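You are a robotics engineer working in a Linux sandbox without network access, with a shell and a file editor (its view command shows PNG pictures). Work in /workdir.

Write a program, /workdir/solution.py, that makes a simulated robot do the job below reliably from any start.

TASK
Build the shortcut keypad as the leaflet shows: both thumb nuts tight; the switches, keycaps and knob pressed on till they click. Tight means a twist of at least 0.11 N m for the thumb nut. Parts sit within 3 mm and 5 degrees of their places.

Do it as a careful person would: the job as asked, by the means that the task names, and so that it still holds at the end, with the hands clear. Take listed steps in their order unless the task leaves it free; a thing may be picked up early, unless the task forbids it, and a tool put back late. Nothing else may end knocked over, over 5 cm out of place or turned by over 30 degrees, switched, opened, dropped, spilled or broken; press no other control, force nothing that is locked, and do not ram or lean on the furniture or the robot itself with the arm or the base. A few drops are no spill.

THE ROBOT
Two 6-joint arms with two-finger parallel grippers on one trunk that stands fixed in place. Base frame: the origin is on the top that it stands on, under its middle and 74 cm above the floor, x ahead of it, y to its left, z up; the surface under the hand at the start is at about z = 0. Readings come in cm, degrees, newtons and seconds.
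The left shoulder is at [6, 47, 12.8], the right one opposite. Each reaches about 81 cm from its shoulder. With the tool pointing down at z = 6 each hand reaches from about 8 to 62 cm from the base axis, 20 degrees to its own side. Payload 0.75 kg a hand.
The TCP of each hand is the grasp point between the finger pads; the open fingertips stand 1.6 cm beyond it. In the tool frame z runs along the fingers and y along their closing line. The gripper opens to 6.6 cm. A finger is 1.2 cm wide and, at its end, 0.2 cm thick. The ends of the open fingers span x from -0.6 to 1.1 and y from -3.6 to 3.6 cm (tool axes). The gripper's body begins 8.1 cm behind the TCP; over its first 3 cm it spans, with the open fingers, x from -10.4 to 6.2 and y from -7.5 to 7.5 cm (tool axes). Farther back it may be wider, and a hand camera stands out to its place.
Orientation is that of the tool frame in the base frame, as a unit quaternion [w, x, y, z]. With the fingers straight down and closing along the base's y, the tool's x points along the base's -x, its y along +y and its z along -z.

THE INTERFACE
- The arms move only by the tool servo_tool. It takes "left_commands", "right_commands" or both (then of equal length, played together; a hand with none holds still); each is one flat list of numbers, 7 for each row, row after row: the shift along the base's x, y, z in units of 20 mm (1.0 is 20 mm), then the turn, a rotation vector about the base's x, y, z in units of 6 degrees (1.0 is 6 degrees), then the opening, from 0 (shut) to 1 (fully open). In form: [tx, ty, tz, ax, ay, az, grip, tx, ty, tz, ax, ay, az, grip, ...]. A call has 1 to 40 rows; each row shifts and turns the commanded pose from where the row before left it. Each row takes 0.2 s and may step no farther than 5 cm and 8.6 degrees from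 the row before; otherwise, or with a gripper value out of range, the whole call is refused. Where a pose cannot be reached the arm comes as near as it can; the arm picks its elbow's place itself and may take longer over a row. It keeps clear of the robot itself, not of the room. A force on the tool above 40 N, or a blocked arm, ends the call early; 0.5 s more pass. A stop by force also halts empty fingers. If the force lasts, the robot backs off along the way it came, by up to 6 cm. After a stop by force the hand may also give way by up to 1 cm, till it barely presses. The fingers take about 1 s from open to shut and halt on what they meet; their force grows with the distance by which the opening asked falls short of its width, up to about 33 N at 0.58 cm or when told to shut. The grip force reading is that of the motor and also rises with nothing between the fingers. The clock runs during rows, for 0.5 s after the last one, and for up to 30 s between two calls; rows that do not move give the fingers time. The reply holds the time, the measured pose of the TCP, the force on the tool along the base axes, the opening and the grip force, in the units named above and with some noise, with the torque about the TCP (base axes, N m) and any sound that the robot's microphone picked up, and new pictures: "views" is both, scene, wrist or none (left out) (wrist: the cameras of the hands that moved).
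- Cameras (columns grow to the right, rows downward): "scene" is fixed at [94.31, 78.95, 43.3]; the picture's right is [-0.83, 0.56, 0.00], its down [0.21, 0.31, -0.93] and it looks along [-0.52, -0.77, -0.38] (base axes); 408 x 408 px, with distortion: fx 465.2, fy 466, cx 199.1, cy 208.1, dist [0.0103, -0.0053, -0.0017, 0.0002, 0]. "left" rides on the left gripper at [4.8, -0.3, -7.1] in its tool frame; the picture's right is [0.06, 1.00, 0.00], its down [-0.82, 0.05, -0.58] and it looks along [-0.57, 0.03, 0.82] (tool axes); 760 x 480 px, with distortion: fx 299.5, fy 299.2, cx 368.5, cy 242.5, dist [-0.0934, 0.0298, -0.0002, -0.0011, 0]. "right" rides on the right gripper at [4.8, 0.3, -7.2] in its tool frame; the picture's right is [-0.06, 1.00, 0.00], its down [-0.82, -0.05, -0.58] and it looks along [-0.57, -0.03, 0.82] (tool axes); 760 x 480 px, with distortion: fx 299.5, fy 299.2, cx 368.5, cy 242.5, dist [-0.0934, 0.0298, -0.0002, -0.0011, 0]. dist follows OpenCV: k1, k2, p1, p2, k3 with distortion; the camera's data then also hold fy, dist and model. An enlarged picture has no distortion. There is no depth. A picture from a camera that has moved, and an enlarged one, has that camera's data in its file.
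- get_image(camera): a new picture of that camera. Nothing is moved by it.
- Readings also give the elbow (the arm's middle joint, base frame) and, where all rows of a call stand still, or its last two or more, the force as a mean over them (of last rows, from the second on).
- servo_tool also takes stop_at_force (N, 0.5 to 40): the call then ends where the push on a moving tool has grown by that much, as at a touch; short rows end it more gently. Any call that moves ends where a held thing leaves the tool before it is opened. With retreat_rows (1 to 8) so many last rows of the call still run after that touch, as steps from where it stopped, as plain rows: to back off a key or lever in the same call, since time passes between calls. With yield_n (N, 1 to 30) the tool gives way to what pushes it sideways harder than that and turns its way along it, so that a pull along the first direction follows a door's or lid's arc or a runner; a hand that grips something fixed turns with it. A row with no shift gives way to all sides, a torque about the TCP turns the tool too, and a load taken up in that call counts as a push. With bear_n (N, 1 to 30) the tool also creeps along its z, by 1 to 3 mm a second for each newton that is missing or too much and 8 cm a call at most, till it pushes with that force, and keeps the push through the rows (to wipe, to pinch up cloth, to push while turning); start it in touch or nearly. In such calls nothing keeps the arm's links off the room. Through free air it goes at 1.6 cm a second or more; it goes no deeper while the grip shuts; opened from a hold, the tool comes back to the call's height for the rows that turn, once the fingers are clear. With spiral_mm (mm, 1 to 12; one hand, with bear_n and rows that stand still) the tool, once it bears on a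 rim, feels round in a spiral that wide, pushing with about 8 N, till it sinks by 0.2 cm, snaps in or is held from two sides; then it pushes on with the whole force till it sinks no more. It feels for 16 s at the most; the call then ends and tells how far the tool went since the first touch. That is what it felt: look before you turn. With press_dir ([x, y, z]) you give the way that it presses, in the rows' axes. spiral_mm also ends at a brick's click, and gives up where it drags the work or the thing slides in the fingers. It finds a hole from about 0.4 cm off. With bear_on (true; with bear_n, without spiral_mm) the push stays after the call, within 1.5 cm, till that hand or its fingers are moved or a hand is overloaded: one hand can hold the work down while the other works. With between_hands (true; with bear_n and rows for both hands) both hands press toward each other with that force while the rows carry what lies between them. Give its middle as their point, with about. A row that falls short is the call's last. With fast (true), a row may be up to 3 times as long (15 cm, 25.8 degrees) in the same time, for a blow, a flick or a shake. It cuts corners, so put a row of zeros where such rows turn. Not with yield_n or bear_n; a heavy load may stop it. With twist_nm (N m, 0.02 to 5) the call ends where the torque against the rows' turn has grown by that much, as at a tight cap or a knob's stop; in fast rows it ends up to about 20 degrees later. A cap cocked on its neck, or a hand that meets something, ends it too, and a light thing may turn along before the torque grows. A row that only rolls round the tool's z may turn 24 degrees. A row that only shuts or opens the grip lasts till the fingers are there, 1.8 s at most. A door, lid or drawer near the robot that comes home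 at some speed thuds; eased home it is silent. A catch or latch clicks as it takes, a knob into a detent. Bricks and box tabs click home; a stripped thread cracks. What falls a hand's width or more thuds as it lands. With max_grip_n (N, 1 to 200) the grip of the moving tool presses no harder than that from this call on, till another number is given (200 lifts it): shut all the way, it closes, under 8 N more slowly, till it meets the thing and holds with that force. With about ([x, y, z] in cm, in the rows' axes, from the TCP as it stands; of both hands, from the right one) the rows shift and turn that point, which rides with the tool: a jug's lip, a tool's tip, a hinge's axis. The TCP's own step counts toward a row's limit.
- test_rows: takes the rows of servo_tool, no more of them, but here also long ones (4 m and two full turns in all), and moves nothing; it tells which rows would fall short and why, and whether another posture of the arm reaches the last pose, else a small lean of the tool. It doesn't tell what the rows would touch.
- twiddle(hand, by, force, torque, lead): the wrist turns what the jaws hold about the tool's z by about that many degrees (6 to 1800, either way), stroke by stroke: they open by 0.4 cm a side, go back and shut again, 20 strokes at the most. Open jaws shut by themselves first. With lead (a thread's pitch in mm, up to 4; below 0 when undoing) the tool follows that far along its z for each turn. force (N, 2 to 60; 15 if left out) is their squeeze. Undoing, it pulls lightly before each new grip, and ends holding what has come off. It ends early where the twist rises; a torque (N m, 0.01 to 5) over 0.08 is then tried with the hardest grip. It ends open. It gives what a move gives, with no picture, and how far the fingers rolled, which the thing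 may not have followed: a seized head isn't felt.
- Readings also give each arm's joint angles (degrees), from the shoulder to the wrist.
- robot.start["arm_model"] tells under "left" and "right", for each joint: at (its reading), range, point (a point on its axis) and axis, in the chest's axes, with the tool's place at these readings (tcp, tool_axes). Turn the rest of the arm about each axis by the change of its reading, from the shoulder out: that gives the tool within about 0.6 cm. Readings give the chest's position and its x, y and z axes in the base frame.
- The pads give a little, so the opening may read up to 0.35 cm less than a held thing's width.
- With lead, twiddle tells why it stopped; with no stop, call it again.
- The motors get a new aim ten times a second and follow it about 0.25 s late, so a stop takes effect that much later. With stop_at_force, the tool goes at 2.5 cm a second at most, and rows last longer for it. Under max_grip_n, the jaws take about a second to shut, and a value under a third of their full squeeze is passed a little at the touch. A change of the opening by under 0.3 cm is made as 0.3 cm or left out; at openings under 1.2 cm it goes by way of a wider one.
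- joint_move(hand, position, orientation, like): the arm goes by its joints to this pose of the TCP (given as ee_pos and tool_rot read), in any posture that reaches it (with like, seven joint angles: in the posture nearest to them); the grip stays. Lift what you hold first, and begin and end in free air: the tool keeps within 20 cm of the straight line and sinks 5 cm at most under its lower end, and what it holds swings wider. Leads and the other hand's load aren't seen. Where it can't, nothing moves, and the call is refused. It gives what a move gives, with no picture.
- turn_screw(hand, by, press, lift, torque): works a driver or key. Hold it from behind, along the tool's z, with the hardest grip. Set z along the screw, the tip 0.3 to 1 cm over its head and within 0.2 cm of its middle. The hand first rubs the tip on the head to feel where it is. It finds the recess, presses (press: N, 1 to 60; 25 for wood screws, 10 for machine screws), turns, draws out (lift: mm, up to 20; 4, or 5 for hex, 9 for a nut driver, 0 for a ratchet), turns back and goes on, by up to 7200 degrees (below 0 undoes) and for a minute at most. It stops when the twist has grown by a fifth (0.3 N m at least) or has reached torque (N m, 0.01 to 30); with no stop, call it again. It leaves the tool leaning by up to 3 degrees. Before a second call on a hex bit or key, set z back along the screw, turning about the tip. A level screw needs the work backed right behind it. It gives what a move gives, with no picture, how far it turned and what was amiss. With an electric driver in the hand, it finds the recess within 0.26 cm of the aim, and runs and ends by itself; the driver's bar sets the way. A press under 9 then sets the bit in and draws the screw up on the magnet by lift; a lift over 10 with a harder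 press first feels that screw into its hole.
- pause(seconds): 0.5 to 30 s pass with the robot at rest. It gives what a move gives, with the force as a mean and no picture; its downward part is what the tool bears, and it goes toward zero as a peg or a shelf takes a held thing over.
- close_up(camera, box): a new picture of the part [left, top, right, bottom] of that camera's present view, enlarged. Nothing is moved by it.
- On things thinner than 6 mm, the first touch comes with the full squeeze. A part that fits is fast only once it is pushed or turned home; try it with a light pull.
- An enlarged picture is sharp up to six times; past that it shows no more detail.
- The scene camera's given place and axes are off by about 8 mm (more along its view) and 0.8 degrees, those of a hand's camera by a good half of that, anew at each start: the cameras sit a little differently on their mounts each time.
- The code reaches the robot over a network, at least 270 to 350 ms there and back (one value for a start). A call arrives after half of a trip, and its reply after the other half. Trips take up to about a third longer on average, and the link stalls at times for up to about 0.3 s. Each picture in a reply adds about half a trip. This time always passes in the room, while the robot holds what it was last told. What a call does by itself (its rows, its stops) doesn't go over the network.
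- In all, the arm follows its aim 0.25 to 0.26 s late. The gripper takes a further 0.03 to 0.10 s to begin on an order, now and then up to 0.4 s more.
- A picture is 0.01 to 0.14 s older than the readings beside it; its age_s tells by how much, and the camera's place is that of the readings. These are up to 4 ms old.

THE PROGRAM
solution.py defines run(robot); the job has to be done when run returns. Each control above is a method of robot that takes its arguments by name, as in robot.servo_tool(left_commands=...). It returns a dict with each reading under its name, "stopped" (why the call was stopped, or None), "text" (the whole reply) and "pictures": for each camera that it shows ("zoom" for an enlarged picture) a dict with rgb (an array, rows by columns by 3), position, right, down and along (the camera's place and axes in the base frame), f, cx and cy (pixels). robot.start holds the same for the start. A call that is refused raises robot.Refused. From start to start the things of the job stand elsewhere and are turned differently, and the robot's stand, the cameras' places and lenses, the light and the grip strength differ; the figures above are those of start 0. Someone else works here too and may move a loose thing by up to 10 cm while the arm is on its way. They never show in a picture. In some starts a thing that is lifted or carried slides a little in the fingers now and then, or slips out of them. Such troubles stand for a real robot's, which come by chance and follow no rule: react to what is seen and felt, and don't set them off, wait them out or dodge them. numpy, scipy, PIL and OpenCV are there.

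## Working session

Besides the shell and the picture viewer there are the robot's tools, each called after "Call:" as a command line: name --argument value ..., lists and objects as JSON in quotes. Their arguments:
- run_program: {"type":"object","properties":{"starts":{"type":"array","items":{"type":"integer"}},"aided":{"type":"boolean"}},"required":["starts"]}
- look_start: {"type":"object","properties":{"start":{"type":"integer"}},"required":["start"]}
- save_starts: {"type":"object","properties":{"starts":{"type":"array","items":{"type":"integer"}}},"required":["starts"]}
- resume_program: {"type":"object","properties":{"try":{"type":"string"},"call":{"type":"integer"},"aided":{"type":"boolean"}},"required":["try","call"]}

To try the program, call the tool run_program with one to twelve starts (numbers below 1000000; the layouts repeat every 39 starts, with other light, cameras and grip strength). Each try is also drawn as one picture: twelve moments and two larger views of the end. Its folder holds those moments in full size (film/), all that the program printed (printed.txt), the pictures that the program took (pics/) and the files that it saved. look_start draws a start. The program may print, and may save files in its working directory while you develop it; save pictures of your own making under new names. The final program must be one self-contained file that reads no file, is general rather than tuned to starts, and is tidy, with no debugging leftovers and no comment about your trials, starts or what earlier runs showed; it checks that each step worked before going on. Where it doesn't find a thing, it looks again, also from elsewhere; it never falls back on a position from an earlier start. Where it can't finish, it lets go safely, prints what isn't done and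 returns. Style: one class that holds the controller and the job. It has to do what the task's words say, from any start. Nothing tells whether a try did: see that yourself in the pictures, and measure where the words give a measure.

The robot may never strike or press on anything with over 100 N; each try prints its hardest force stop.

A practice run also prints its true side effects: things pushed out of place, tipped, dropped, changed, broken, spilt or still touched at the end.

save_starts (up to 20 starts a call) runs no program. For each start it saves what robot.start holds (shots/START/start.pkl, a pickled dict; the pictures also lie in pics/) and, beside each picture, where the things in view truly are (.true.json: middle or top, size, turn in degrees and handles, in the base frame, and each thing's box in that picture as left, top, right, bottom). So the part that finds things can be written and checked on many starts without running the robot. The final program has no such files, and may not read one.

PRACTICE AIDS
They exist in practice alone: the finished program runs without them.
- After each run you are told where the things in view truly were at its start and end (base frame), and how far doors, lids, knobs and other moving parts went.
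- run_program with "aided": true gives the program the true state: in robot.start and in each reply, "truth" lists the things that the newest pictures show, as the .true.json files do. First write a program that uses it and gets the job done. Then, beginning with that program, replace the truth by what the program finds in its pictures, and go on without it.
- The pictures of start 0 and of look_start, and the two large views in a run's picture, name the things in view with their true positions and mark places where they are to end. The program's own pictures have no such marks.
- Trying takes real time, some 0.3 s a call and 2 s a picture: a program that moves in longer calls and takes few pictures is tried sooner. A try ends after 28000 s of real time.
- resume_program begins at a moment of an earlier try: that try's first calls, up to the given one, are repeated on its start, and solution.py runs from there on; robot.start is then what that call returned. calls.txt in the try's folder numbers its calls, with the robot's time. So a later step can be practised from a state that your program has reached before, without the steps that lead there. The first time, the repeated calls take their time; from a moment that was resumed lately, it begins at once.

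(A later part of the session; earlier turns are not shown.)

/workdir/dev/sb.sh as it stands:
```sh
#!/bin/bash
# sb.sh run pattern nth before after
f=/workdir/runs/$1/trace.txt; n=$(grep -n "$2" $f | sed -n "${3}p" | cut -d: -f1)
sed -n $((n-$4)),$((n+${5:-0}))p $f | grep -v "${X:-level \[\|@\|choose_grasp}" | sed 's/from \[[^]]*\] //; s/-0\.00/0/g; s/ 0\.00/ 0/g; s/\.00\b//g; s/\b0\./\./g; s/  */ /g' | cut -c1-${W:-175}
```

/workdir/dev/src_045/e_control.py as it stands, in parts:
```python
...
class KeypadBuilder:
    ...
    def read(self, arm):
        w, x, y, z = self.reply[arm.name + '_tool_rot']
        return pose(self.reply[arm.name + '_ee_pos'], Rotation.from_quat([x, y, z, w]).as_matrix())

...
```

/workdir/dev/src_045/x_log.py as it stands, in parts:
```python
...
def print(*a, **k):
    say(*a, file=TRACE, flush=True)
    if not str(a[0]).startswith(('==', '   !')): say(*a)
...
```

```bash
cd /workdir; cat src/a_geometry.py src/d_layout.py
```

```text
"""Builds the shortcut keypad with two arms, finding every part by fitting its shape to the hand cameras' pictures.

Lengths are in cm. A pose is a 4 x 4 matrix. A part's frame lies in the middle of its underside, with z up and,
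for the long parts, x toward the knob's end.
"""
from itertools import cycle, islice, product
from types import SimpleNamespace as Record

import cv2
import numpy as np
from numpy.linalg import inv, norm
from scipy.ndimage import label, minimum_filter, minimum_filter1d
from scipy.spatial import ConvexHull
from scipy.spatial.transform import Rotation

UP = np.array([0, 0, 1.0])
DOWN = np.diag([-1.0, 1, -1])
FINGERTIP, PAD_MIDDLE, ROLL_AXIS = 1.6, 0.33, 0.08


# ---------------------------------------------------------------- poses

def turn(vector):
    """The rotation matrix of a rotation vector."""
    return cv2.Rodrigues(np.asarray(vector, float))[0]


def turn_of(rotation):
    return Rotation.from_matrix(rotation).as_rotvec()


def pose(position=(0, 0, 0), rotation=None):
    matrix = np.eye(4)
    matrix[:3, 3] = position
    if rotation is not None:
        matrix[:3, :3] = rotation
    return matrix


def flat(x=0.0, y=0.0, z=0.0, yaw=0.0):
    return pose((x, y, z), turn(UP * np.radians(yaw)))


def yaw_of(frame):
    return np.degrees(np.arctan2(frame[1, 0] - frame[0, 1], frame[0, 0] + frame[1, 1]))


def lean_of(frame):
    return np.degrees(np.arccos(np.clip(abs(frame[2, 2]), 0, 1)))


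def raised(frame, height):
    return pose(UP * height) @ frame


def carry(frame, points):
    return np.asarray(points, float) @ frame[:3, :3].T + frame[:3, 3]


def between(first, second):
    """Shift and turn from one pose to another, in the first one's axes."""
    change = inv(first) @ second
    return np.r_[change[:3, 3], turn_of(change[:3, :3])]


def stepped(frame, change):
    return frame @ pose(change[:3], turn(change[3:]))


def wrap(angle, period=360):
    return (angle + period / 2) % period - period / 2


def righting(axis):
    """The smallest rotation vector that stands an axis upright."""
    across = np.cross(axis, UP)
    return across * np.arctan2(norm(across), axis[2]) / (norm(across) + 1e-12)


def facing(yaw, tilt=0.0):
    """A tool pointing down whose camera looks toward yaw; a positive tilt swings the wrist that way too."""
    return turn(UP * np.radians(yaw)) @ turn((0, np.radians(tilt), 0)) @ DOWN


def pinching(point, yaw, tilt=0.0, across=PAD_MIDDLE):
    """The tool pose that has the fingertips at a point: their middle, or another spot across their width."""
    return pose(point, facing(yaw, tilt)) @ flat(-across, 0, -FINGERTIP)


def levelled(frame, z):
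    return flat(*frame[:2, 3], z, yaw_of(frame))


# ---------------------------------------------------------------- the arm

UPPER_ARM, FOREARM, HAND_LENGTH = np.array([5.955, 0, 30]), 30.0, 19.97
FULL_OPENING = 6.6
ROLL_LIMIT = 166


def chain(shoulder, joints):
    """The tool's pose and the Jacobian at these joint angles."""
    links = (UP * 0, UPPER_ARM, UP * FOREARM, UP * 0, UP * 0, UP * HAND_LENGTH)
    rotation, point, points, axes = np.eye(3), shoulder, [], []
    for axis, angle, link in zip(np.eye(3)[[2, 1, 1, 2, 1, 2]], joints, links):
        points.append(point)
        axes.append(rotation @ axis)
        rotation = rotation @ turn(axis * angle)
        point = point + rotation @ link
    return pose(point, rotation), np.vstack([np.cross(axes, point - np.array(points)).T, np.transpose(axes)])


def arm_angles(wrist):
    """Waist, shoulder and elbow angles for wrist positions measured from the shoulder."""
    upper, crook = norm(UPPER_ARM), np.arctan2(UPPER_ARM[0], UPPER_ARM[2])
    x, y, z = np.moveaxis(wrist, -1, 0)
    bend = np.arccos(np.clip((x * x + y * y + z * z - upper ** 2 - FOREARM ** 2) / (2 * upper * FOREARM), -1, 0.995))
    rise = np.arctan2(np.hypot(x, y), z) - np.arctan2(FOREARM * np.sin(bend), upper + FOREARM * np.cos(bend))
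    return np.arctan2(y, x), rise - crook, bend + crook


def joints_for(shoulder, tool):
    waist, rise, bend = arm_angles(tool[:3, 3] - HAND_LENGTH * tool[:3, 2] - shoulder)
    rest = (turn(UP * waist) @ turn((0, rise + bend, 0))).T @ tool[:3, :3]
    return np.array([waist, rise, bend, np.arctan2(rest[1, 2], rest[0, 2]), np.arccos(rest[2, 2]),
                     np.arctan2(rest[2, 1], -rest[2, 0])])


# ---------------------------------------------------------------- room on the bench (for one pose or arrays of them)

REACH = 59.3
HAND_BALLS = np.array([(0.3, 3.4, 1.3, 0.5), (0.3, -3.4, 1.3, 0.5), (0, 3.5, -4, 2.5), (0, -3.5, -4, 2.5), (0, 5.5, -10, 2.5),
                       (0, -5.5, -10, 2.5), (-8, 0, -10, 3.2), (4.5, 0, -9.5, 2.8), (0, 0, -HAND_LENGTH, 4)])
HAND_FLOOR = np.array([(x, y * half, z) for x, half, z in ((-10.4, 3, -8.1), (-7, 3, -8.1), (-3, 7.5, -8.1), (3, 7.5, -8.1), (6.4, 3, -6))
                       for y in (-1, 0, 1)])
BENCH_TURNS = np.arange(-90, 46, 7.5)
CASE_RIM = np.array([(x, y, 0) for x in np.linspace(-10.2, 10.2, 13) for y in (-2.7, 2.7)])


def spread_out(frames, points):
    return points @ np.swapaxes(frames[..., :3, :3], -1, -2) + frames[..., None, :3, 3]


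def off_leaflet(leaflet, points):
    """How far points lie outside the leaflet, whose frame is at the left end of its front edge."""
    x, y, z = np.moveaxis(carry(inv(leaflet), points), -1, 0)
    outside = np.stack([np.abs(x + 21) - 21, np.maximum(0.454 * z - 0.891 * y, np.maximum(z - 26.5, y - 19.3))])
    return norm(np.maximum(outside, 0), axis=0) + np.minimum(outside.max(0), 0)


def off_tray(tray, points):
    outside = np.abs(carry(inv(tray), points)[..., :2]) - (10.8, 9.8)
    return norm(np.maximum(outside, 0), axis=-1) + np.minimum(outside.max(-1), 0) - 1.2


def leeway(shoulder, leaflet, tools):
    """What an arm has to spare at these tool poses: the least of its reach, its wrist's roll and its gap to the leaflet."""
    balls = spread_out(tools, HAND_BALLS[:, :3])
    wrist = balls[..., -1, :] - shoulder
    waist, rise, _ = arm_angles(wrist)
    outward = UPPER_ARM[0] * np.cos(rise) + UPPER_ARM[2] * np.sin(rise)
    elbow = np.stack([outward * np.cos(waist), outward * np.sin(waist),
                      UPPER_ARM[2] * np.cos(rise) - UPPER_ARM[0] * np.sin(rise)], -1)
    links = shoulder + np.concatenate([np.linspace(0.6 * elbow, elbow, 3, axis=-2), np.linspace(elbow, wrist, 6, axis=-2)], -2)
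    hinge = 1.8 * np.stack([-np.sin(waist), np.cos(waist), 0 * waist], -1)  # the forearm is wider next to the elbow
    links = np.concatenate([links, shoulder + np.stack([0.9 * elbow + 0.1 * wrist + side * hinge for side in (-1, 1)], -2)], -2)
    roll = wrap(np.degrees(np.arctan2(-tools[..., 0, 1], tools[..., 1, 1]) - waist))
    gap = np.minimum(off_leaflet(leaflet, links).min(-1) - 3.5, (off_leaflet(leaflet, balls) - HAND_BALLS[:, 3]).min(-1))
    return np.min([REACH - norm(wrist, axis=-1), (ROLL_LIMIT - np.abs(roll)) / 3, 1.5 * gap], 0)


def bench_grid(leaflet):
    """Places for the case, in rows along the leaflet's front edge."""
    along, across = np.arange(-48.0, 26), np.arange(-36, 16, 0.5)
    places = np.tile([flat(yaw=angle) for angle in BENCH_TURNS], (len(along), len(across), 1, 1, 1))
    places[..., 0, 3], places[..., 1, 3] = along[:, None, None], across[:, None]
    return leaflet @ places


def travel_costs(tolls, fees, start):
    """For each hold and each cell of a grid: the least sum of tolls for the cells passed and fees for the holds taken."""
    costs = np.full(tolls.shape, np.inf)
    while True:
        resting = costs.min(0)
        resting[start] = 0
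        better = np.minimum(resting + fees, minimum_filter(costs, (1, 3, 3, 3), mode='nearest') + tolls)
        if (better == costs).all():
            return costs
        costs = better


def first_leg(costs, fees, start, goal):
    """Traces the cheapest way back from a goal. Gives its first hold and the cells passed with that."""
    resting, cells, hold = costs.min(0), [goal], None
    while cells[-1] != start:
        here = cells[-1]
        if hold is None or costs[hold][here] >= resting[here] + fees[hold][here]:
            hold, cells = np.argmin([layer[here] for layer in costs]), [here]
        near = np.clip(np.add(here, list(product((-1, 0, 1), repeat=3))), 0, np.array(resting.shape) - 1)
        cells.append(tuple(near[np.argmin(costs[hold][tuple(near.T)] + 0.02 * norm(near - start, axis=1))]))
    return hold, tuple(np.transpose(cells[::-1]))
```

```bash
cd /workdir; grep -n "heard\|is_seated\|press_on" runs/045_start145/trace.txt | cut -c1-200 | tail -40; ls runs/045_start145 | grep -v "^v" | head; tail -30 runs/045_start145/printed.txt | cut -c1-300
```

```text
137:  59  147.2   is_seated right weight [0.00 0.00 0.00 -0.00 -0.00 0.00] 0.42 -> True
190:  84  198.6   is_seated right board [0.00 0.00 0.00 -0.00 -0.00 0.00] 1.60 -> True
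358: 231  485.3   is_seated right plate [0.00 0.00 0.00 -0.00 -0.00 0.00] 1.80 -> True
455: 275  574.8    is_seated left nut [8.60 0.50 0.00 -0.00 -0.00 0.00] 2.93 -> True
563: 372  744.2   is_seated left nut [8.60 0.50 0.00 -0.00 -0.00 0.00] 2.30 -> True
630: 403  794.8    is_seated left nut [-8.60 0.50 0.00 -0.00 -0.00 0.00] 2.93 -> True
756: 527 1021.5   is_seated right nut [-8.60 0.50 0.00 -0.00 -0.00 0.00] 2.30 -> True
778: 541 1056.1  press_on switch -5.40
823:   ! 574 servo_tool 1114.5 None {'heard': 'snap'}
830: 579 1120.6   is_seated left switch [-5.40 0.00 0.00 -0.00 -0.00 0.00] 1.82 -> True
833: 579 1120.6  press_on switch -3.00
886:   ! 614 servo_tool 1182.9 None {'heard': 'snap'}
893: 619 1188.7   is_seated left switch [-3.00 0.00 0.00 -0.00 -0.00 0.00] 1.82 -> True
896: 619 1188.7  press_on switch -0.60
940:   ! 649 servo_tool 1243.1 None {'heard': 'snap'}
947: 654 1249.2   is_seated left switch [-0.60 0.00 0.00 -0.00 -0.00 0.00] 1.82 -> True
950: 654 1249.2  press_on switch 1.80
986:   ! 677 servo_tool 1296.9 None {'heard': 'snap'}
988:   ! 678 servo_tool 1298.2 None {'heard': 'pop'}
995: 683 1304.0   is_seated left switch [1.80 0.00 0.00 -0.00 -0.00 0.00] 1.82 -> True
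998: 683 1304.0  press_on red -5.40
1040:   ! 711 servo_tool 1356.9 None {'heard': 'snap'}
1047: 716 1362.8   is_seated left red [-5.40 0.00 0.00 -0.00 -0.00 0.00] 2.98 -> True
1050: 716 1362.8  press_on yellow -3.00
1096:   ! 749 servo_tool 1421.2 None {'heard': 'snap'}
1103: 754 1427.0   is_seated left yellow [-3.00 0.00 0.00 -0.00 -0.00 0.00] 2.98 -> True
1106: 754 1427.0  press_on green -0.60
1141:   ! 780 servo_tool 1480.9 None {'heard': 'snap'}
1148: 785 1486.8   is_seated left green [-0.60 0.00 0.00 -0.00 -0.00 0.00] 2.98 -> True
1151: 785 1486.8  press_on blue 1.80
1183:   ! 806 servo_tool 1528.6 None {'heard': 'snap'}
1191: 812 1535.6   is_seated left blue [1.80 0.00 0.00 -0.00 -0.00 0.00] 2.98 -> True
1194: 812 1535.6  press_on knob 5.08
1241:   ! 853 servo_tool 1608.2 None {'heard': 'snap'}
1248: 858 1614.2   is_seated left knob [5.08 0.00 0.00 -0.00 -0.00 0.00] 2.60 -> True
calls.txt
film
film.png
log.pkl
pics
printed.txt
solution.py
state014.pkl
state059.pkl
state084.pkl
Setback with the switch plate: the switch plate does not go onto its seat.
Setback with the thumb nut: the thumb nut is not where it was expected.
The keypad is built.
mounted 14 cpu 94
```

```bash
cd /workdir; cat src/x_log.py src/dev_hooks.py | head -170; grep -l "'pop'" runs/0[34]*/trace.txt | head -50; grep -c "'pop'" runs/0[34]*/trace.txt | grep -v ":0"
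```

```text
# ================= tracing wrapper
TRUE = dict(case='keypad case', weight='brass weight', board='keypad board', plate='switch plate', nut='thumb nut', switch='key switch',
            knob='volume knob', leaflet='leaflet', tray='tray', **{c: c + ' keycap' for c in KEYS})
def name_of(shape):
    return next((n if isinstance(n, str) else '%s@%d' % n for n, s in SHAPES.items() if s is shape), 'jaws')
def fmt(a): return '[' + ' '.join('%.2f' % x for x in np.ravel(a)) + ']'
DEPTH = [0]; KNOWN = {}; FITS = []; CUR = {}
def flush_view():
    if CUR.get('view') is not None:
        v, n = CUR['view'], CUR['n']
        cv2.imwrite(f'v{n:04d}.jpg', draw(v, *FITS), [1, 85])
        d = {k: x for k, x in vars(v).items() if k not in ('rgb', 'hsv', 'maps', 'arm')}
        d.update(arm=CUR['arm'], pic=n, fits=[(f.name, f.pose, f.guess) for f in FITS])
        pickle.dump(d, open(f'v{n:04d}.pkl', 'wb'))
    FITS.clear(); CUR.clear()
TRACE = open('trace.txt', 'w'); say = print
def print(*a, **k):
    say(*a, file=TRACE, flush=True)
    if not str(a[0]).startswith(('==', '   !')): say(*a)
def out(b, *a): say('%4d %6.1f' % (len(LOG), b.reply['t']), ' ' * DEPTH[0], *a, file=TRACE, flush=True)
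def brief(x):
    if isinstance(x, Record): return getattr(x, 'name', 'view')
    if isinstance(x, np.ndarray): return fmt(xyzt(x)) if x.shape == (4, 4) else fmt(x) if x.size < 7 else str(x.shape)
    if isinstance(x, (list, tuple)): return '(' + ','.join(brief(y) for y in x) + ')' if len(x) < 4 and not any(isinstance(y, (list, tuple)) for y in x) else '..'
    return '%.2f' % x if isinstance(x, float) else str(x)
def traced(name, result=False):
    f = getattr(KeypadBuilder, name)
    def g(b, *a, **k):
        if not result: out(b, name, *map(brief, a))
        DEPTH[0] += 1
        try: r = f(b, *a, **k)
        finally: DEPTH[0] -= 1
        if result: out(b, name, *map(brief, a), '->', brief(r))
        return r
    setattr(KeypadBuilder, name, g)
for _n in 'survey square_up find_part pick bring_case shift_case lay_in press_on screw_on start_nut set_down recover lower_on press_with_tips snug_up release tumble'.split(): traced(_n)
for _n in 'find_large find_leaflet spot_part choose_grasp is_seated stroke_for is_centred study'.split(): traced(_n, True)
def truth_near(b, name, place):
    if not b.robot.truth: return ''
    name = name.split('@')[0] if isinstance(name, str) else name[0]
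    KNOWN.update(things(b.robot.truth))
    c = [t for n, ts in KNOWN.items() if n.endswith(TRUE.get(name, '?')) for t in ts]
    if not c: return ''
    p = carry(place, (-21, 9.65, 0)) if name == 'leaflet' else place[:3, 3]
    t = min(c, key=lambda t: norm(np.subtract(t['centre'][:2], p[:2])))
    return f"true {t['centre']} {t['yaw']} {t['tilt']} d {fmt(p[:2] - t['centre'][:2])}"
def hook():
    K = KeypadBuilder; look, locate, level, move, settle, roll, refit, mount, clasp = K.look, K.locate, K.level, K.move, K.settle, K.roll, K.refit_load, K.mount, K.clasp
    fit0 = fit
    def fit1(view, group, guess, *a, **k):
        f = fit0(view, group, guess, *a, **k); f.name = '+'.join(name_of(s) for s, _ in group[:3]); f.guess = guess
        if view is CUR.get('view') and not (len(a) == 5 and a[3] == (8, 5, 3, 2.5, 2)): FITS.append(f)
        return f
    globals()['fit'] = fit1
    def look1(b, arm, *a, **k):
        flush_view(); v = look(b, arm, *a, **k); CUR.update(view=v, n=len(LOG), arm=copy.deepcopy(arm)); return v
    def locate1(b, view, group, guess, *a, **k):
        f = locate(view, group, guess, *a, **k)
        if FITS and view is CUR.get('view'): FITS[-1] = f
        if f.share < .3 and f.name != 'case' and len(FITS) > 2: return f
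        if '@' in f.name and f.share < .65: return f
        out(b, '. fit', f.name, fmt(xyzt(f.place)), 'from', fmt(xyzt(guess)[[0, 1, 2, 5]]), 'share %.2f n %d' % (f.share, f.count), truth_near(b, name_of(group[0][0]), f.place)); return f
    def level1(b, view, *a, **k):
        f = level(b, view, *a, **k)
        if f.levelled: out(b, '.   level', fmt(xyzt(f.place)), 'twist', fmt(np.degrees(view.arm.twist)), 'lift %.2f' % view.arm.lift)
        return f
    def refit1(b, view, slack):
        r = refit(b, view, slack); f = FITS[-1]; l = view.arm.load
        out(b, '. held', l.name, r, 'share %.2f n %d' % (f.share, f.count), 'moved', fmt(six(inv(f.guess) @ f.pose)), 'at', fmt(xyzt(b.tool(view.arm) @ l.at)), truth_near(b, l.name, b.tool(view.arm) @ l.at)); return r
    ERR = []
    def move1(b, arm, *goals, **k):
        move(b, arm, *goals, **k); e = dsix(goals[-1], b.tool(arm))
        if ERR: ERR.append(e)
        else: out(b, '> mv', arm.name[0], fmt(xyzt(goals[-1])), 'err', fmt(e), 'F', b.reply[arm.name + '_contact_force'], 'sp %.1f' % b.spare(arm, goals[-1]),
                  *(['load z %.2f' % (b.tool(arm) @ arm.load.at)[2, 3]] if arm.load else []))
    def settle1(b, arm, goal, *a, **k):
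        ERR[:] = [dsix(goal, b.tool(arm))]
        try: ok = settle(b, arm, goal, *a, **k)
        finally: es = ERR[:]; ERR.clear()
        out(b, '> st', arm.name[0], fmt(xyzt(goal)), ok, ' '.join('(%.1f %.1f %.1f %.1f)' % tuple(e[[0, 1, 2, 5]] * [10, 10, 10, 1]) for e in es[1:]), 'F', b.reply[arm.name + '_contact_force'], 'sp %.1f' % b.spare(arm, goal)); return ok
    def roll1(b, arm, angle, *a, **k):
        r = roll(b, arm, angle, *a, **k)
        out(b, '> roll', '%.0f %.1f' % (angle, r), fmt(xyzt(b.tool(arm))), 'twist %.3f' % b.twist(arm), 'F', b.reply[arm.name + '_contact_force'], 'op', b.opening(arm), b.started); return r
    def clasp1(b, arm, name, place):
        try: clasp(b, arm, name, place)
        finally: out(b, 'clasp', name, b.opening(arm), 'F', b.reply[arm.name + '_contact_force'])
    def mount1(b, *step):
        if len(b.mounted) >= STOP_AFTER: raise SystemExit
        save_state(b, 'before %s %d' % (step[0], len(b.mounted))); mount(b, *step)
    K.look, K.locate, K.level, K.move, K.settle, K.roll, K.refit_load, K.mount, K.clasp = look1, locate1, level1, move1, settle1, roll1, refit1, mount1, clasp1
hook()
TRAYS = {}
STOP_AFTER = 99; RESUME = None
def experiment(robot):
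    if robot.truth: KNOWN.update(things(robot.truth))
    b = load_state(robot, RESUME) if RESUME else KeypadBuilder(robot)
    if RESUME: b.survey = lambda: None; done = list(b.mounted); m = b.mount; b.mount = lambda *s: None if s in done else m(*s)
    try: b.build()
    except SystemExit: pass
    finally: flush_view()
    save_state(b, 'end'); print('mounted', len(b.mounted), 'cpu %.0f' % time.process_time())


# ================= development only
import pickle, time, os, copy, traceback
np.set_printoptions(precision=2, suppress=True, linewidth=220)
LOG = []
STATES = {}
VIEWS = []
def draw(v, *fits, scale=1):
    im = cv2.resize((v.rgb[..., ::-1] * 255).astype(np.uint8), None, fx=scale, fy=scale, interpolation=cv2.INTER_CUBIC)
    for f in fits:
        s = f.samples
        if s is None: continue
        for p, g in zip(s.at, s.good):
            cv2.circle(im, tuple((((p + .5) * scale - .5) * 16).round().astype(int)), 14, (0, 255, 255) if g else (0, 0, 255), -1, cv2.LINE_AA, 4)
    return im
def shot(v, tag, *fits):
    n = len(LOG)
    cv2.imwrite(f'v{n:03d}_{tag}.jpg', draw(v, *fits), [1, 92])
    d = {k: x for k, x in vars(v).items() if k not in ('rgb', 'hsv', 'maps', 'arm')}
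    d.update(rgb=cv2.imencode('.png', (v.rgb * 255).round().astype(np.uint8))[1], arm=copy.deepcopy(v.arm), fits=[(f.pose, getattr(f, 'place', None)) for f in fits])
    pickle.dump(d, open(f'v{n:03d}_{tag}.pkl', 'wb'))
def load_view(path):
    d = pickle.load(open(path, 'rb')); v = Record(**d); v.rgb = cv2.imdecode(d['rgb'], 1).astype(np.float32) / 255
    v.hsv = cv2.cvtColor(v.rgb, cv2.COLOR_RGB2HSV); v.maps = {}
    return v
def six(T):
    return np.r_[T[:3, 3], np.degrees(turn_of(T[:3, :3]))]
def xyzt(T):
    return np.r_[T[:3, 3], -np.degrees(righting(T[:3, 2] * np.sign(T[2, 2])))[:2], yaw_of(T if T[2, 2] > 0 else T @ pose(rotation=DOWN))]
def dsix(A, B):
    return np.r_[B[:3, 3] - A[:3, 3], np.degrees(turn_of(B[:3, :3] @ A[:3, :3].T))]
class Spy:
    def __init__(s, robot): s.r = robot; s.start = robot.start; s.Refused = robot.Refused; s.truth = robot.start.get('truth')
    def __getattr__(s, name):
        def f(**k):
            r = getattr(s.r, name)(**k)
            LOG.append((name, k, {a: b for a, b in r.items() if a != 'pictures'}))
            if r.get('truth') and r.get('pictures'): s.truth = r['truth']
            if name not in ('get_image', 'close_up'):
                extra = {a: b for a, b in r.items() if not a.startswith(('left_', 'right_', 'chest')) and a not in ('t', 'text', 'pictures', 'truth', 'stopped', 'stops so far') and 'mean force' not in a and 'joints allow' not in a}
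                if extra or r['stopped']: print('   !', len(LOG), name, r['t'], r['stopped'], extra)
            return r
        return f
def things(truth):
    T = {}
    for t in (truth['things'] if isinstance(truth, dict) else truth): T.setdefault(t['name'], []).append(t)
    return T
def save_state(b, tag=''):
    print('== state', len(LOG), tag, 't', b.reply['t'])
    pickle.dump((len(LOG), {k: ({a: c for a, c in v.items() if a != 'pictures'} if k == 'reply' else v) for k, v in vars(b).items() if k not in ("robot", "probes", "survey", "mount")}), open(f'state{len(LOG):03d}.pkl', 'wb'))
def load_state(robot, path):
    b = KeypadBuilder.__new__(KeypadBuilder); n, d = pickle.load(open(path, 'rb')); b.stage = None; b.upset, b.vacant, b.mirages = set(), [], []; vars(b).update(d); b.robot = robot
    LOG.extend([None] * n)
    return b
def run(robot):
    try: experiment(Spy(robot))
    except Exception: traceback.print_exc(file=__import__('sys').stdout)
    pickle.dump(LOG, open('log.pkl', 'wb'))
runs/038_start92/trace.txt
runs/040_start130/trace.txt
runs/040_start135/trace.txt
runs/045_start145/trace.txt
runs/038_start92/trace.txt:1
runs/040_start130/trace.txt:1
runs/040_start135/trace.txt:1
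runs/045_start145/trace.txt:1
```

```bash
cd /workdir; for r in 038_start92 040_start130 040_start135; do echo "=== $r"; X='level \[\|@\|choose_grasp\|\. fit case' W=190 dev/sb.sh $r "'pop'" 1 7 8; done; echo; sed -n 1170,1192p runs/045_start145/trace.txt | cut -c1-200
```

```text
=== 038_start92
 513 1027.7 lower_on left [-.60 0 0 0 0 0]
 519 1040.7 > st l [28.29 30.93 4.74 -.11 -.04 -2.02] True (.8 .4 .3 -.1) (.9 -.5 .6 -.1) (.9 -.1 .6 .0) (1.3 -.9 .6 .1) (.8 -.2 .6 .1) (.2 .1 -.4 .1) F [-1.8, .7, -.7] sp 3.6
 520 1042.8 > mv l [28.29 30.93 3.89 -.11 -.04 -2.02] err [.03 -.02 .42 -.07 -.21 -.10] F [-3.0, 2.4, 22.0] sp 3.6 load z 2.22
 521 1044.8 > mv l [28.29 30.93 3.61 -.11 -.04 -2.02] err [.07 -.02 .56 -.19 -.55 -.22] F [-5.5, 4.1, 25.6] sp 3.6 load z 2.08
 ! 522 servo_tool 1046.8 None {'heard': 'snap'}
 522 1046.8 > mv l [28.23 30.94 3.31 -.11 -.04 -2.02] err [.14 0 .61 -.19 -.55 -.22] F [-3.6, 3.4, 34.3] sp 3.6 load z 1.83
 ! 523 servo_tool 1048.1 None {'heard': 'pop'}
 523 1048.1 release left 2.50
 525 1051.8 > mv l [28.45 30.99 6.48 -.20 -.82 -2.13] err [.10 .03 .01 0 .01 -.11] F [1.0, -1.3, .4] sp 4.0
 526 1053.8 > mv l [28.55 31.02 7.99 -.19 -.81 -2.25] err [.07 .04 .01 .01 .12 -.11] F [-1.6, -.3, -2.9] sp 4.4
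 528 1053.8 . fit switch [28.07 30.87 2.04 -.04 -.18 -2.14] share .77 n 286 true [28.2, 31.0, 2.7] -3.0 0 d [-.13 -.13]
 528 1053.8 is_seated left switch [-.60 0 0 0 0 0] 1.82 -> True
== state 528 before switch 8 t 1053.8
=== 040_start130
 510 1038.5 lower_on left [-.60 0 0 0 0 0]
 514 1047.5 > st l [28.82 24.34 4.67 .08 11.95 .32] True (.7 -1.0 .1 .1) (1.1 -.3 .1 -.0) (-.7 .1 .7 -.1) (-.0 .2 -.6 -.1) F [-2.6, 1.8, -.7] sp 3.9
 515 1049.5 > mv l [28.82 24.34 3.82 .08 11.95 .32] err [0 -.03 .15 -.38 -.03 -.08] F [-.6, .4, 10.5] sp 3.9 load z 1.95
 ! 516 servo_tool 1051.6 None {'heard': 'snap'}
 516 1051.6 > mv l [28.82 24.34 3.54 .08 11.95 .32] err [0 -.04 .36 -.12 -.14 .12] F [.5, 1.0, 14.5] sp 3.8 load z 1.88
 ! 517 servo_tool 1052.8 None {'heard': 'pop'}
 517 1052.8 release left 2.50
 519 1056.6 > mv l [28.91 24.26 6.49 -.17 11.69 .32] err [.07 -.09 .01 -.20 -.24 .26] F [-.1, -.2, -.6] sp 4.2
 520 1058.7 > mv l [28.98 24.17 8 -.42 11.45 .56] err [.13 -.06 .02 -.13 -.23 -.10] F [1.7, -.6, .6] sp 4.6
 522 1058.7 . fit switch [28.33 24.33 1.96 .84 -2.65 .13] share .86 n 330 
 522 1058.7 is_seated left switch [-.60 0 0 0 0 0] 1.82 -> True
== state 522 before switch 8 t 1058.7
=== 040_start135
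 528 1040.1 lower_on left [1.80 0 0 0 0 0]
 535 1055.0 > st l [36.55 5.58 4.71 1.42 -.03 -89.11] True (.7 -.0 -1.3 -.0) (-.4 -.7 -1.1 -.0) (-.5 -.0 -.8 -.0) (.4 -1.2 1.0 .1) (-.3 .5 -1.4 -.0) (-.5 .9 -.5 -.0) (.2 .3 .6 -.0) F [-3.5, 
 536 1057.0 > mv l [36.55 5.58 3.86 1.42 -.03 -89.11] err [0 -.09 .08 .24 .17 -.02] F [1.0, -1.4, 8.1] sp 6.3 load z 1.88
 537 1059.0 > mv l [36.55 5.58 3.58 1.42 -.03 -89.11] err [-.01 -.09 .37 -.08 0 -.01] F [6.4, -9.9, 1.6] sp 6.3 load z 1.89
 ! 538 servo_tool 1061.1 None {'heard': 'snap'}
 538 1061.1 > mv l [36.56 5.64 3.28 1.42 -.03 -89.11] err [-.03 -.13 .61 -.40 -.17 0] F [2.3, -4.3, 16.2] sp 6.4 load z 1.83
 ! 539 servo_tool 1062.3 None {'heard': 'pop'}
 539 1062.3 release left 2.50
 541 1066.0 > mv l [36.53 5.48 6.47 1.02 -.19 -89.11] err [.03 -.03 -.25 -.01 .16 -.16] F [6.3, -9.0, .9] sp 5.7
 542 1068.0 > mv l [36.56 5.45 7.72 1.01 -.03 -89.27] err [-.07 -.06 .02 -.25 .08 -.32] F [-.7, .5, -2.0] sp 5.3
 544 1068.0 . fit switch [36.60 5.83 1.96 -.73 -.30 91.38] share .72 n 296 
 544 1068.0 is_seated left switch [1.80 0 0 0 0 0] 1.82 -> True
== state 544 before red 9 t 1068.0

 797 1512.2    clasp blue 1.73 F [-1.6, 0.4, -0.4]
 798 1514.6    > mv l [44.87 31.87 6.76 0.00 -0.00 89.96] err [0.03 -0.07 -0.00 -0.09 0.03 0.13] F [1.7, -0.9, -0.3] sp 15.3 load z 4.84
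 799 1514.6    . held blue True share 0.69 n 219 moved [0.00 0.01 0.01 -0.05 0.22 0.15] at [44.89 31.47 4.84 0.02 0.36 90.11] 
 800 1519.4   > mv l [41.11 11.13 7.91 -0.10 -0.33 91.82] err [-0.01 -0.03 -0.14 0.17 0.23 -0.11] F [-5.9, 6.9, -2.9] sp 6.7 load z 5.86
 801 1519.4   . held blue True share 0.94 n 71 moved [-0.01 -0.01 0.00 0.02 0.02 0.01] at [41.11 10.76 5.86 0.16 0.25 91.74] 
 801 1519.4   . fit case+plate+jaws [41.17 9.01 -0.07 -0.15 -0.06 91.89] from [41.17 8.99 0.00 91.84] share 1.00 n 67 
 801 1519.4   .   level [41.16 9.03 0.00 -0.00 -0.00 91.89] twist [0.53 0.02 1.71] lift 0.08
 802 1522.0   > mv l [41.08 11.17 6.31 -0.09 -0.35 91.86] err [0.05 -0.09 0.10 -0.09 -0.10 -0.07] F [1.6, -3.1, 1.3] sp 6.0 load z 4.50
 803 1522.0   . held blue True share 0.97 n 73 moved [-0.00 -0.00 0.00 0.01 0.02 -0.05] at [41.15 10.73 4.50 -0.10 -0.09 91.77] 
 803 1522.0   . fit case+plate+jaws [41.15 9.11 0.01 -0.04 0.01 91.82] from [41.16 9.03 0.00 91.89] share 0.95 n 70 
 803 1522.0   .   level [41.15 9.11 0.00 -0.00 0.00 91.82] twist [0.57 0.05 1.71] lift 0.08
 803 1522.0   lower_on left [1.80 0.00 0.00 -0.00 -0.00 0.00]
 805 1526.6    > st l [41.07 11.26 5.61 -0.07 -0.36 91.84] True (-0.2 -0.7 -0.9 -0.1) (-0.3 -0.4 -0.6 0.0) F [0.7, 0.2, -0.2] sp 5.7
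   ! 806 servo_tool 1528.6 None {'heard': 'snap'}
 806 1528.6    > mv l [41.07 11.26 4.76 -0.07 -0.36 91.84] err [0.05 -0.06 0.24 -0.22 -0.11 -0.14] F [2.1, -2.6, 10.1] sp 5.3 load z 3.09
 807 1529.8   release left 2.50
 809 1533.6    > mv l [41.12 11.20 7.54 -0.29 -0.47 91.71] err [-0.02 -0.01 -0.41 0.23 0.41 0.00] F [1.0, -2.2, -1.8] sp 6.6
 810 1535.6   > mv l [41.10 11.19 8.63 -0.06 -0.06 91.71] err [0.06 -0.03 -0.09 0.01 -0.16 -0.16] F [5.6, -4.3, 0.3] sp 6.8
 811 1535.6    . fit case+plate+jaws [41.20 9.06 -0.01 0.01 0.00 91.74] from [41.15 9.11 0.00 91.82] share 0.98 n 108 
 811 1535.6    .   level [41.20 9.06 0.00 0.00 0.00 91.74] twist [0.56 0.03 1.71] lift 0.08
 812 1535.6    . fit blue [41.16 10.84 3.12 -0.43 -0.15 91.62] from [41.15 10.86 2.98 91.74] share 0.98 n 283 
 812 1535.6   is_seated left blue [1.80 0.00 0.00 -0.00 -0.00 0.00] 2.98 -> True
== state 812 before knob 13 t 1535.6
```

```bash
cd /workdir; python3 - <<'E'
import pickle
L=pickle.load(open('runs/045_start145/log.pkl','rb'))
for n in (675,676,677,678,679,680, 804,805,806,807):
    name,k,r=L[n-1]
    print(n,name,r['t'],r['left_ee_pos'],r['left_contact_force'],r['left_opening'],r.get('heard'))
    if r.get('heard'): print('   ',[l for l in r['text'].split('\n') if 'heard' in l or 'pop' in l or 'snap' in l])
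    if n in (678,):
        import numpy as np
        print(np.reshape(k['left_commands'],(-1,7)).round(3))
E
ls runs/045_start145/film | tail -3; ls runs | tail -30
```

```text
675 servo_tool 1292.9 [40.98, 10.76, 3.9] [3.2, -4.4, 9.7] 1.44 None
676 servo_tool 1295.0 [40.99, 10.74, 3.92] [-7.5, 8.7, 6.7] 1.44 None
677 servo_tool 1296.9 [40.98, 10.75, 3.85] [-3.7, 5.8, 10.5] 1.44 snap
    ['heard: snap']
678 servo_tool 1298.2 [40.99, 10.73, 3.95] [-6.0, 6.2, -2.6] 1.44 pop
    ['heard: pop']
[[ 0.144 -0.06   0.887 -0.199 -0.194  0.054  0.   ]
 [ 0.     0.     0.     0.     0.     0.     0.   ]]
679 servo_tool 1299.5 [40.97, 10.72, 3.95] [-1.7, 1.2, -0.8] 2.74 None
680 servo_tool 1301.8 [41.0, 10.73, 6.15] [6.1, -5.8, 1.2] 2.74 None
804 servo_tool 1524.6 [41.05, 11.19, 5.44] [0.1, 0.1, -1.4] 1.73 None
805 servo_tool 1526.6 [41.04, 11.22, 5.47] [0.7, 0.2, -0.2] 1.73 None
806 servo_tool 1528.6 [41.12, 11.2, 4.92] [2.1, -2.6, 10.1] 1.73 snap
    ['heard: snap']
807 servo_tool 1529.8 [41.11, 11.21, 4.95] [-0.3, 1.5, -1.1] 1.73 None
09_1147s.png
10_1343s.png
11_1621s.png
039_start48
039_start50
039_start55
040_start130
040_start131
040_start132
040_start133
040_start134
040_start135
040_start136
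040_start137
040_start138
040_start139
040_start140
040_start141
042_start136
043_start136
044_start136
045_start131
045_start136
045_start138
045_start139
045_start142
045_start143
045_start144
045_start145
045_start146
045_start147
045_start148
045_start149
```

```bash
cd /workdir; cat > dev/t70.py <<'E'
import pickle,glob,re,numpy as np
rows=[]
for d in sorted(glob.glob('runs/04[05]_*')+glob.glob('runs/038_start92')):
    try: L=pickle.load(open(d+'/log.pkl','rb'))
    except Exception as e: continue
    tr=open(d+'/trace.txt').read().split('\n')
    part=None
    for i,l in enumerate(tr):
        m=re.match(r'\s*(\d+)\s+[\d.]+\s+press_on (\w+)',l)
        if m: part=m[2]
        m=re.match(r'\s*(\d+)\s+[\d.]+\s+release left 2.50',l)
        if m:
            n=int(m[1]); a,b,c=L[n-2][2],L[n-1][2],L[n][2]
            if 'left_ee_pos' not in a or L[n-1][0]!='servo_tool': continue
            step=np.reshape(L[n-1][1]['left_commands'],(-1,7)).sum(0)
            rows.append((part,d[5:],n,b['left_ee_pos'][2]-a['left_ee_pos'][2],np.hypot(*np.subtract(b['left_ee_pos'],a['left_ee_pos'])[:2]),c['left_ee_pos'][2]-b['left_ee_pos'][2],a['left_contact_force'][2],b['left_contact_force'][2],step[2]*2,b.get('heard'),np.hypot(*(np.subtract(a['left_ee_pos'][:2],(6,47))))))
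for kind in ('switch','cap','knob'):
    R=[r for r in rows if (r[0]==kind or kind=='cap' and r[0] in('red','yellow','green','blue'))]
    A=np.array([r[3:9] for r in R])
    print(kind,len(R)); 
    for q in (0,5,50,95,100): print('  ',q,np.percentile(A,q,axis=0).round(2))
for r in sorted(rows,key=lambda r:-r[3])[:22]: print([round(x,2) if isinstance(x,float) else x for x in r])
print([r for r in rows if r[9]])
E
python3 dev/t70.py
```

```text
switch 96
   0 [-0.08  0.   -0.48  5.7  -4.9  -0.73]
   5 [-1.000e-02  0.000e+00 -2.000e-02  1.048e+01 -3.850e+00  7.200e-01]
   50 [ 1.000e-02  1.000e-02  1.000e-02  1.555e+01 -2.500e-01  1.810e+00]
   95 [ 0.08  0.06  0.04 24.58  3.92  2.28]
   100 [ 0.15  0.15  0.09 34.3  15.7   2.42]
cap 93
   0 [-0.13  0.   -0.23  2.5  -4.7   0.78]
   5 [-0.03  0.   -0.05 10.16 -3.84  0.97]
   50 [2.00e-02 1.00e-02 1.00e-02 1.64e+01 0.00e+00 1.79e+00]
   95 [ 0.08  0.06  0.03 24.54  4.76  2.06]
   100 [ 0.2   0.07  0.06 28.5   6.6   2.22]
knob 22
   0 [ 0.   0.  -0.1  0.7 -3.3 -0.5]
   5 [ 0.01  0.   -0.07  4.64 -3.08 -0.1 ]
   50 [ 3.0e-02  1.0e-02  1.0e-02  1.6e+01 -3.0e-01  1.5e+00]
   95 [ 0.05  0.06  0.03 19.14  4.85  1.79]
   100 [ 0.09  0.06  0.04 21.4   6.    1.92]
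['yellow', '040_start132', 604, 0.2, np.float64(0.01), -0.06, 15.1, -1.8, np.float64(1.97), None, np.float64(55.87)]
['switch', '045_start136', 632, 0.15, np.float64(0.04), 0.0, 14.5, -2.1, np.float64(1.99), None, np.float64(51.05)]
['switch', '045_start144', 512, 0.14, np.float64(0.01), 0.03, 16.3, -4.9, np.float64(1.98), None, np.float64(52.22)]
['red', '040_start140', 589, 0.12, np.float64(0.02), 0.03, 15.5, -4.7, np.float64(1.56), None, np.float64(57.19)]
['switch', '040_start136', 854, 0.12, np.float64(0.06), -0.01, 14.1, 2.0, np.float64(2.23), None, np.float64(56.23)]
['blue', '045_start149', 624, 0.1, np.float64(0.01), -0.02, 14.1, 2.9, np.float64(1.86), None, np.float64(51.85)]
['switch', '040_start130', 517, 0.1, np.float64(0.01), -0.01, 14.5, 2.2, np.float64(1.06), 'pop', np.float64(32.19)]
['switch', '045_start145', 678, 0.1, np.float64(0.02), 0.0, 10.5, -2.6, np.float64(1.77), 'pop', np.float64(50.38)]
['green', '045_start136', 809, 0.09, np.float64(0.04), -0.01, 16.3, -2.6, np.float64(1.78), None, np.float64(49.97)]
['green', '045_start146', 629, 0.09, np.float64(0.07), 0.03, 14.4, -2.2, np.float64(1.87), None, np.float64(51.67)]
['knob', '045_start149', 674, 0.09, np.float64(0.02), -0.02, 15.3, 1.3, np.float64(1.79), None, np.float64(50.24)]
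['switch', '040_start135', 539, 0.07, np.float64(0.02), 0.01, 16.2, -0.1, np.float64(1.81), 'pop', np.float64(51.51)]
['yellow', '045_start136', 780, 0.07, np.float64(0.0), -0.07, 15.6, -4.4, np.float64(1.76), None, np.float64(51.31)]
['blue', '045_start136', 859, 0.07, np.float64(0.02), -0.04, 17.3, -2.0, np.float64(1.85), None, np.float64(47.59)]
['switch', '045_start143', 491, 0.07, np.float64(0.06), 0.07, 19.5, -2.6, np.float64(2.12), None, np.float64(48.84)]
['switch', '040_start133', 573, 0.06, np.float64(0.04), 0.06, 23.5, 1.9, np.float64(1.59), None, np.float64(34.09)]
['green', '040_start133', 701, 0.06, np.float64(0.02), 0.01, 24.9, 3.8, np.float64(1.43), None, np.float64(33.21)]
['green', '045_start139', 670, 0.06, np.float64(0.04), -0.01, 17.1, 0.3, np.float64(1.92), None, np.float64(52.08)]
['red', '045_start146', 553, 0.06, np.float64(0.03), 0.06, 15.5, -2.5, np.float64(1.83), None, np.float64(54.45)]
['red', '040_start130', 579, 0.05, np.float64(0.02), 0.02, 23.8, -2.7, np.float64(1.29), None, np.float64(29.21)]
['knob', '040_start140', 822, 0.05, np.float64(0.01), 0.04, 4.4, -3.3, np.float64(-0.17), None, np.float64(48.93)]
['yellow', '045_start143', 622, 0.05, np.float64(0.06), 0.02, 16.4, -1.0, np.float64(1.82), None, np.float64(49.33)]
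[('switch', '038_start92', 523, 0.050000000000000266, np.float64(0.029999999999997584), 0.009999999999999787, 34.3, 2.6, np.float64(1.1794939167914258), 'pop', np.float64(27.5379828600426)), ('switch', '040_start130', 517, 0.10000000000000009, np.float64(0.010000000000001563), -0.010000000000000231, 14.5, 2.2, np.float64(1.0649840192066797), 'pop', np.float64(32.187612524075156)), ('switch', '040_start135', 507, -0.08000000000000007, np.float64(0.022360679774997023), 0.020000000000000018, 15.4, -2.6, np.float64(2.017463396566562), 'snap', np.float64(52.88826902064389)), ('switch', '040_start135', 539, 0.06999999999999984, np.float64(0.022360679774996627), 0.010000000000000231, 16.2, -0.1, np.float64(1.80862802262698), 'pop', np.float64(51.51214419920802)), ('green', '040_start137', 731, -0.0600000000000005, np.float64(0.030000000000001137), 0.020000000000000462, 25.8, 0.4, np.float64(1.4217218417669706), 'snap', np.float64(32.38379996232684)), ('blue', '040_start138', 987, -0.05999999999999961, np.float64(0.014142135623729393), 0.009999999999999787, 15.7, 3.6, np.float64(1.9160047059072873), 'snap', np.float64(51.78553948738972)), ('yellow', '040_start141', 604, -0.05999999999999961, np.float64(0.05656854249492323), -0.010000000000000675, 14.6, -3.9, np.float64(1.9781508001131414), 'snap', np.float64(54.18162788252121)), ('red', '045_start139', 565, -0.009999999999999787, np.float64(0.05000000000000053), 0.009999999999999787, 16.4, -2.1, np.float64(2.0159480160044687), 'snap', np.float64(56.04270692962645)), ('switch', '045_start145', 678, 0.10000000000000009, np.float64(0.022360679774999805), 0.0, 10.5, -2.6, np.float64(1.7734970347302372), 'pop', np.float64(50.37522109132624)), ('green', '045_start145', 780, -0.08999999999999986, np.float64(0.049999999999998934), 0.019999999999999574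, 15.3, -3.0, np.float64(1.6284131261717043), 'snap', np.float64(52.444974973776084)), ('switch', '045_start148', 594, -0.08000000000000007, np.float64(0.022360679774998216), 0.029999999999999805, 13.8, -4.4, np.float64(1.8807959872233582), 'snap', np.float64(47.69634786857375))]
```

View /workdir/runs/045_start145/film.png

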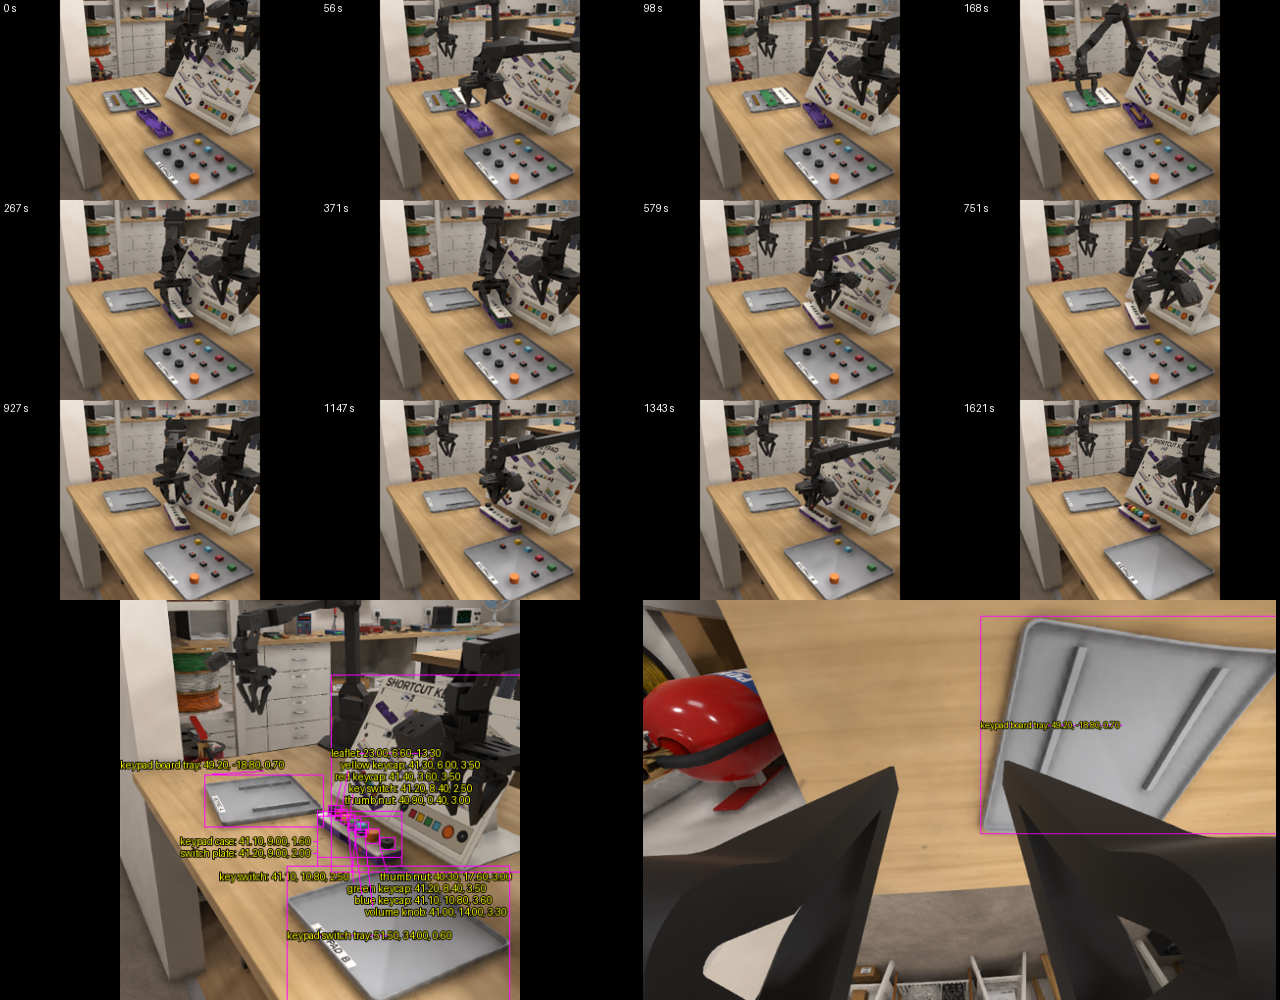

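```bash
cd /workdir; grep -ho "'heard': '[^']*'" runs/0[34]*/trace.txt | sort | uniq -c; cat > dev/t71.py <<'E'
import glob,re,numpy as np
rows=[]
for d in sorted(glob.glob('runs/04[05]_*')+glob.glob('runs/03[6-9]_*')):
    try: tr=open(d+'/trace.txt').read().split('\n')
    except: continue
    sounds=[];tips=0
    for i,l in enumerate(tr):
        if re.match(r'\s*(\d+)\s+[\d.]+\s+press_on (\w+)',l): sounds=[];tips=0
        if 'press_with_tips' in l: tips+=1
        m=re.search(r"'heard': '([^']*)'",l)
        if m: sounds.append(m[1])
        m=re.match(r'\s*(\d+)\s+[\d.]+\s+is_seated left (switch|red|yellow|green|blue|knob) .*\] ([\d.]+) -> (\w+)',l)
        if m:
            f=re.search(r'fit (\w+) \[([^]]*)\].*share ([\d.]+)',tr[i-1])
            if f and f[1]==m[2]: rows.append((m[2],d[5:],int(m[1]),round(float(f[2].split()[2])-float(m[3]),2),float(f[3]),tuple(sounds),tips))
for kind in ('switch','cap','knob'):
    R=[r for r in rows if (r[0]==kind or kind=='cap' and r[0] in('red','yellow','green','blue'))]
    print(kind,len(R),np.percentile([r[3] for r in R],(0,5,25,50,75,95,100)).round(2),'tips',np.bincount([r[6] for r in R]))
    for r in sorted(R,key=lambda r:-r[3])[:9]: print('   ',r)
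    print('   odd:',[r for r in R if r[5]!=('snap',)])
E
python3 dev/t71.py
```

```text
      4 'heard': 'pop'
    765 'heard': 'snap'
      1 'heard': 'snap, snap'
      3 'heard': 'thud'
switch 215 [-1.17 -0.08  0.02  0.05  0.08  0.12  0.22] tips [145  70]
    ('switch', '038_start92', 528, 0.22, 0.77, ('snap', 'pop'), 0)
    ('switch', '045_start145', 683, 0.19, 0.8, ('snap', 'pop'), 0)
    ('switch', '040_start130', 522, 0.14, 0.86, ('snap', 'pop'), 0)
    ('switch', '040_start135', 544, 0.14, 0.72, ('snap', 'pop'), 0)
    ('switch', '037_start82', 478, 0.13, 0.72, ('snap',), 0)
    ('switch', '037_start82', 541, 0.13, 0.76, ('snap',), 1)
    ('switch', '037_start82', 593, 0.13, 0.79, ('snap',), 0)
    ('switch', '038_start47', 667, 0.13, 0.85, ('snap',), 0)
    ('switch', '038_start92', 472, 0.13, 0.74, ('snap',), 0)
   odd: [('switch', '038_start92', 528, 0.22, 0.77, ('snap', 'pop'), 0), ('switch', '040_start130', 522, 0.14, 0.86, ('snap', 'pop'), 0), ('switch', '040_start135', 544, 0.14, 0.72, ('snap', 'pop'), 0), ('switch', '045_start145', 683, 0.19, 0.8, ('snap', 'pop'), 0)]
cap 203 [-1.03 -0.28 -0.03 -0.01  0.01  0.05  0.18] tips [ 70 133]
    ('red', '038_start60', 721, 0.18, 0.81, ('snap',), 1)
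    ('yellow', '038_start47', 868, 0.16, 0.73, ('snap',), 1)
    ('yellow', '036_start79', 577, 0.15, 0.76, ('snap',), 1)
    ('red', '037_start66', 562, 0.15, 0.75, ('snap',), 1)
    ('blue', '045_start145', 812, 0.14, 0.98, ('snap',), 0)
    ('blue', '040_start135', 681, 0.12, 0.97, ('snap',), 0)
    ('yellow', '037_start42', 747, 0.08, 0.87, ('snap',), 1)
    ('yellow', '036_start38', 704, 0.06, 0.99, ('snap',), 1)
    ('green', '037_start82', 682, 0.06, 0.99, ('snap',), 0)
   odd: [('green', '040_start130', 658, 0.01, 0.83, ('snap, snap',), 1)]
knob 49 [-0.15 -0.11  0.32  0.53  0.65  0.82  0.9 ] tips [11 38]
    ('knob', '036_start51', 806, 0.9, 0.86, ('snap',), 1)
    ('knob', '040_start141', 837, 0.88, 0.84, ('snap',), 1)
    ('knob', '037_start46', 843, 0.86, 0.81, ('snap',), 1)
    ('knob', '038_start62', 856, 0.75, 0.87, ('snap',), 0)
    ('knob', '036_start79', 712, 0.72, 0.81, ('snap',), 1)
    ('knob', '037_start66', 717, 0.72, 0.83, ('snap',), 1)
    ('knob', '036_start36', 845, 0.71, 0.85, ('snap',), 1)
    ('knob', '036_start39', 941, 0.69, 0.91, ('snap',), 1)
    ('knob', '036_start35', 828, 0.68, 0.8, ('snap',), 1)
   odd: []
```

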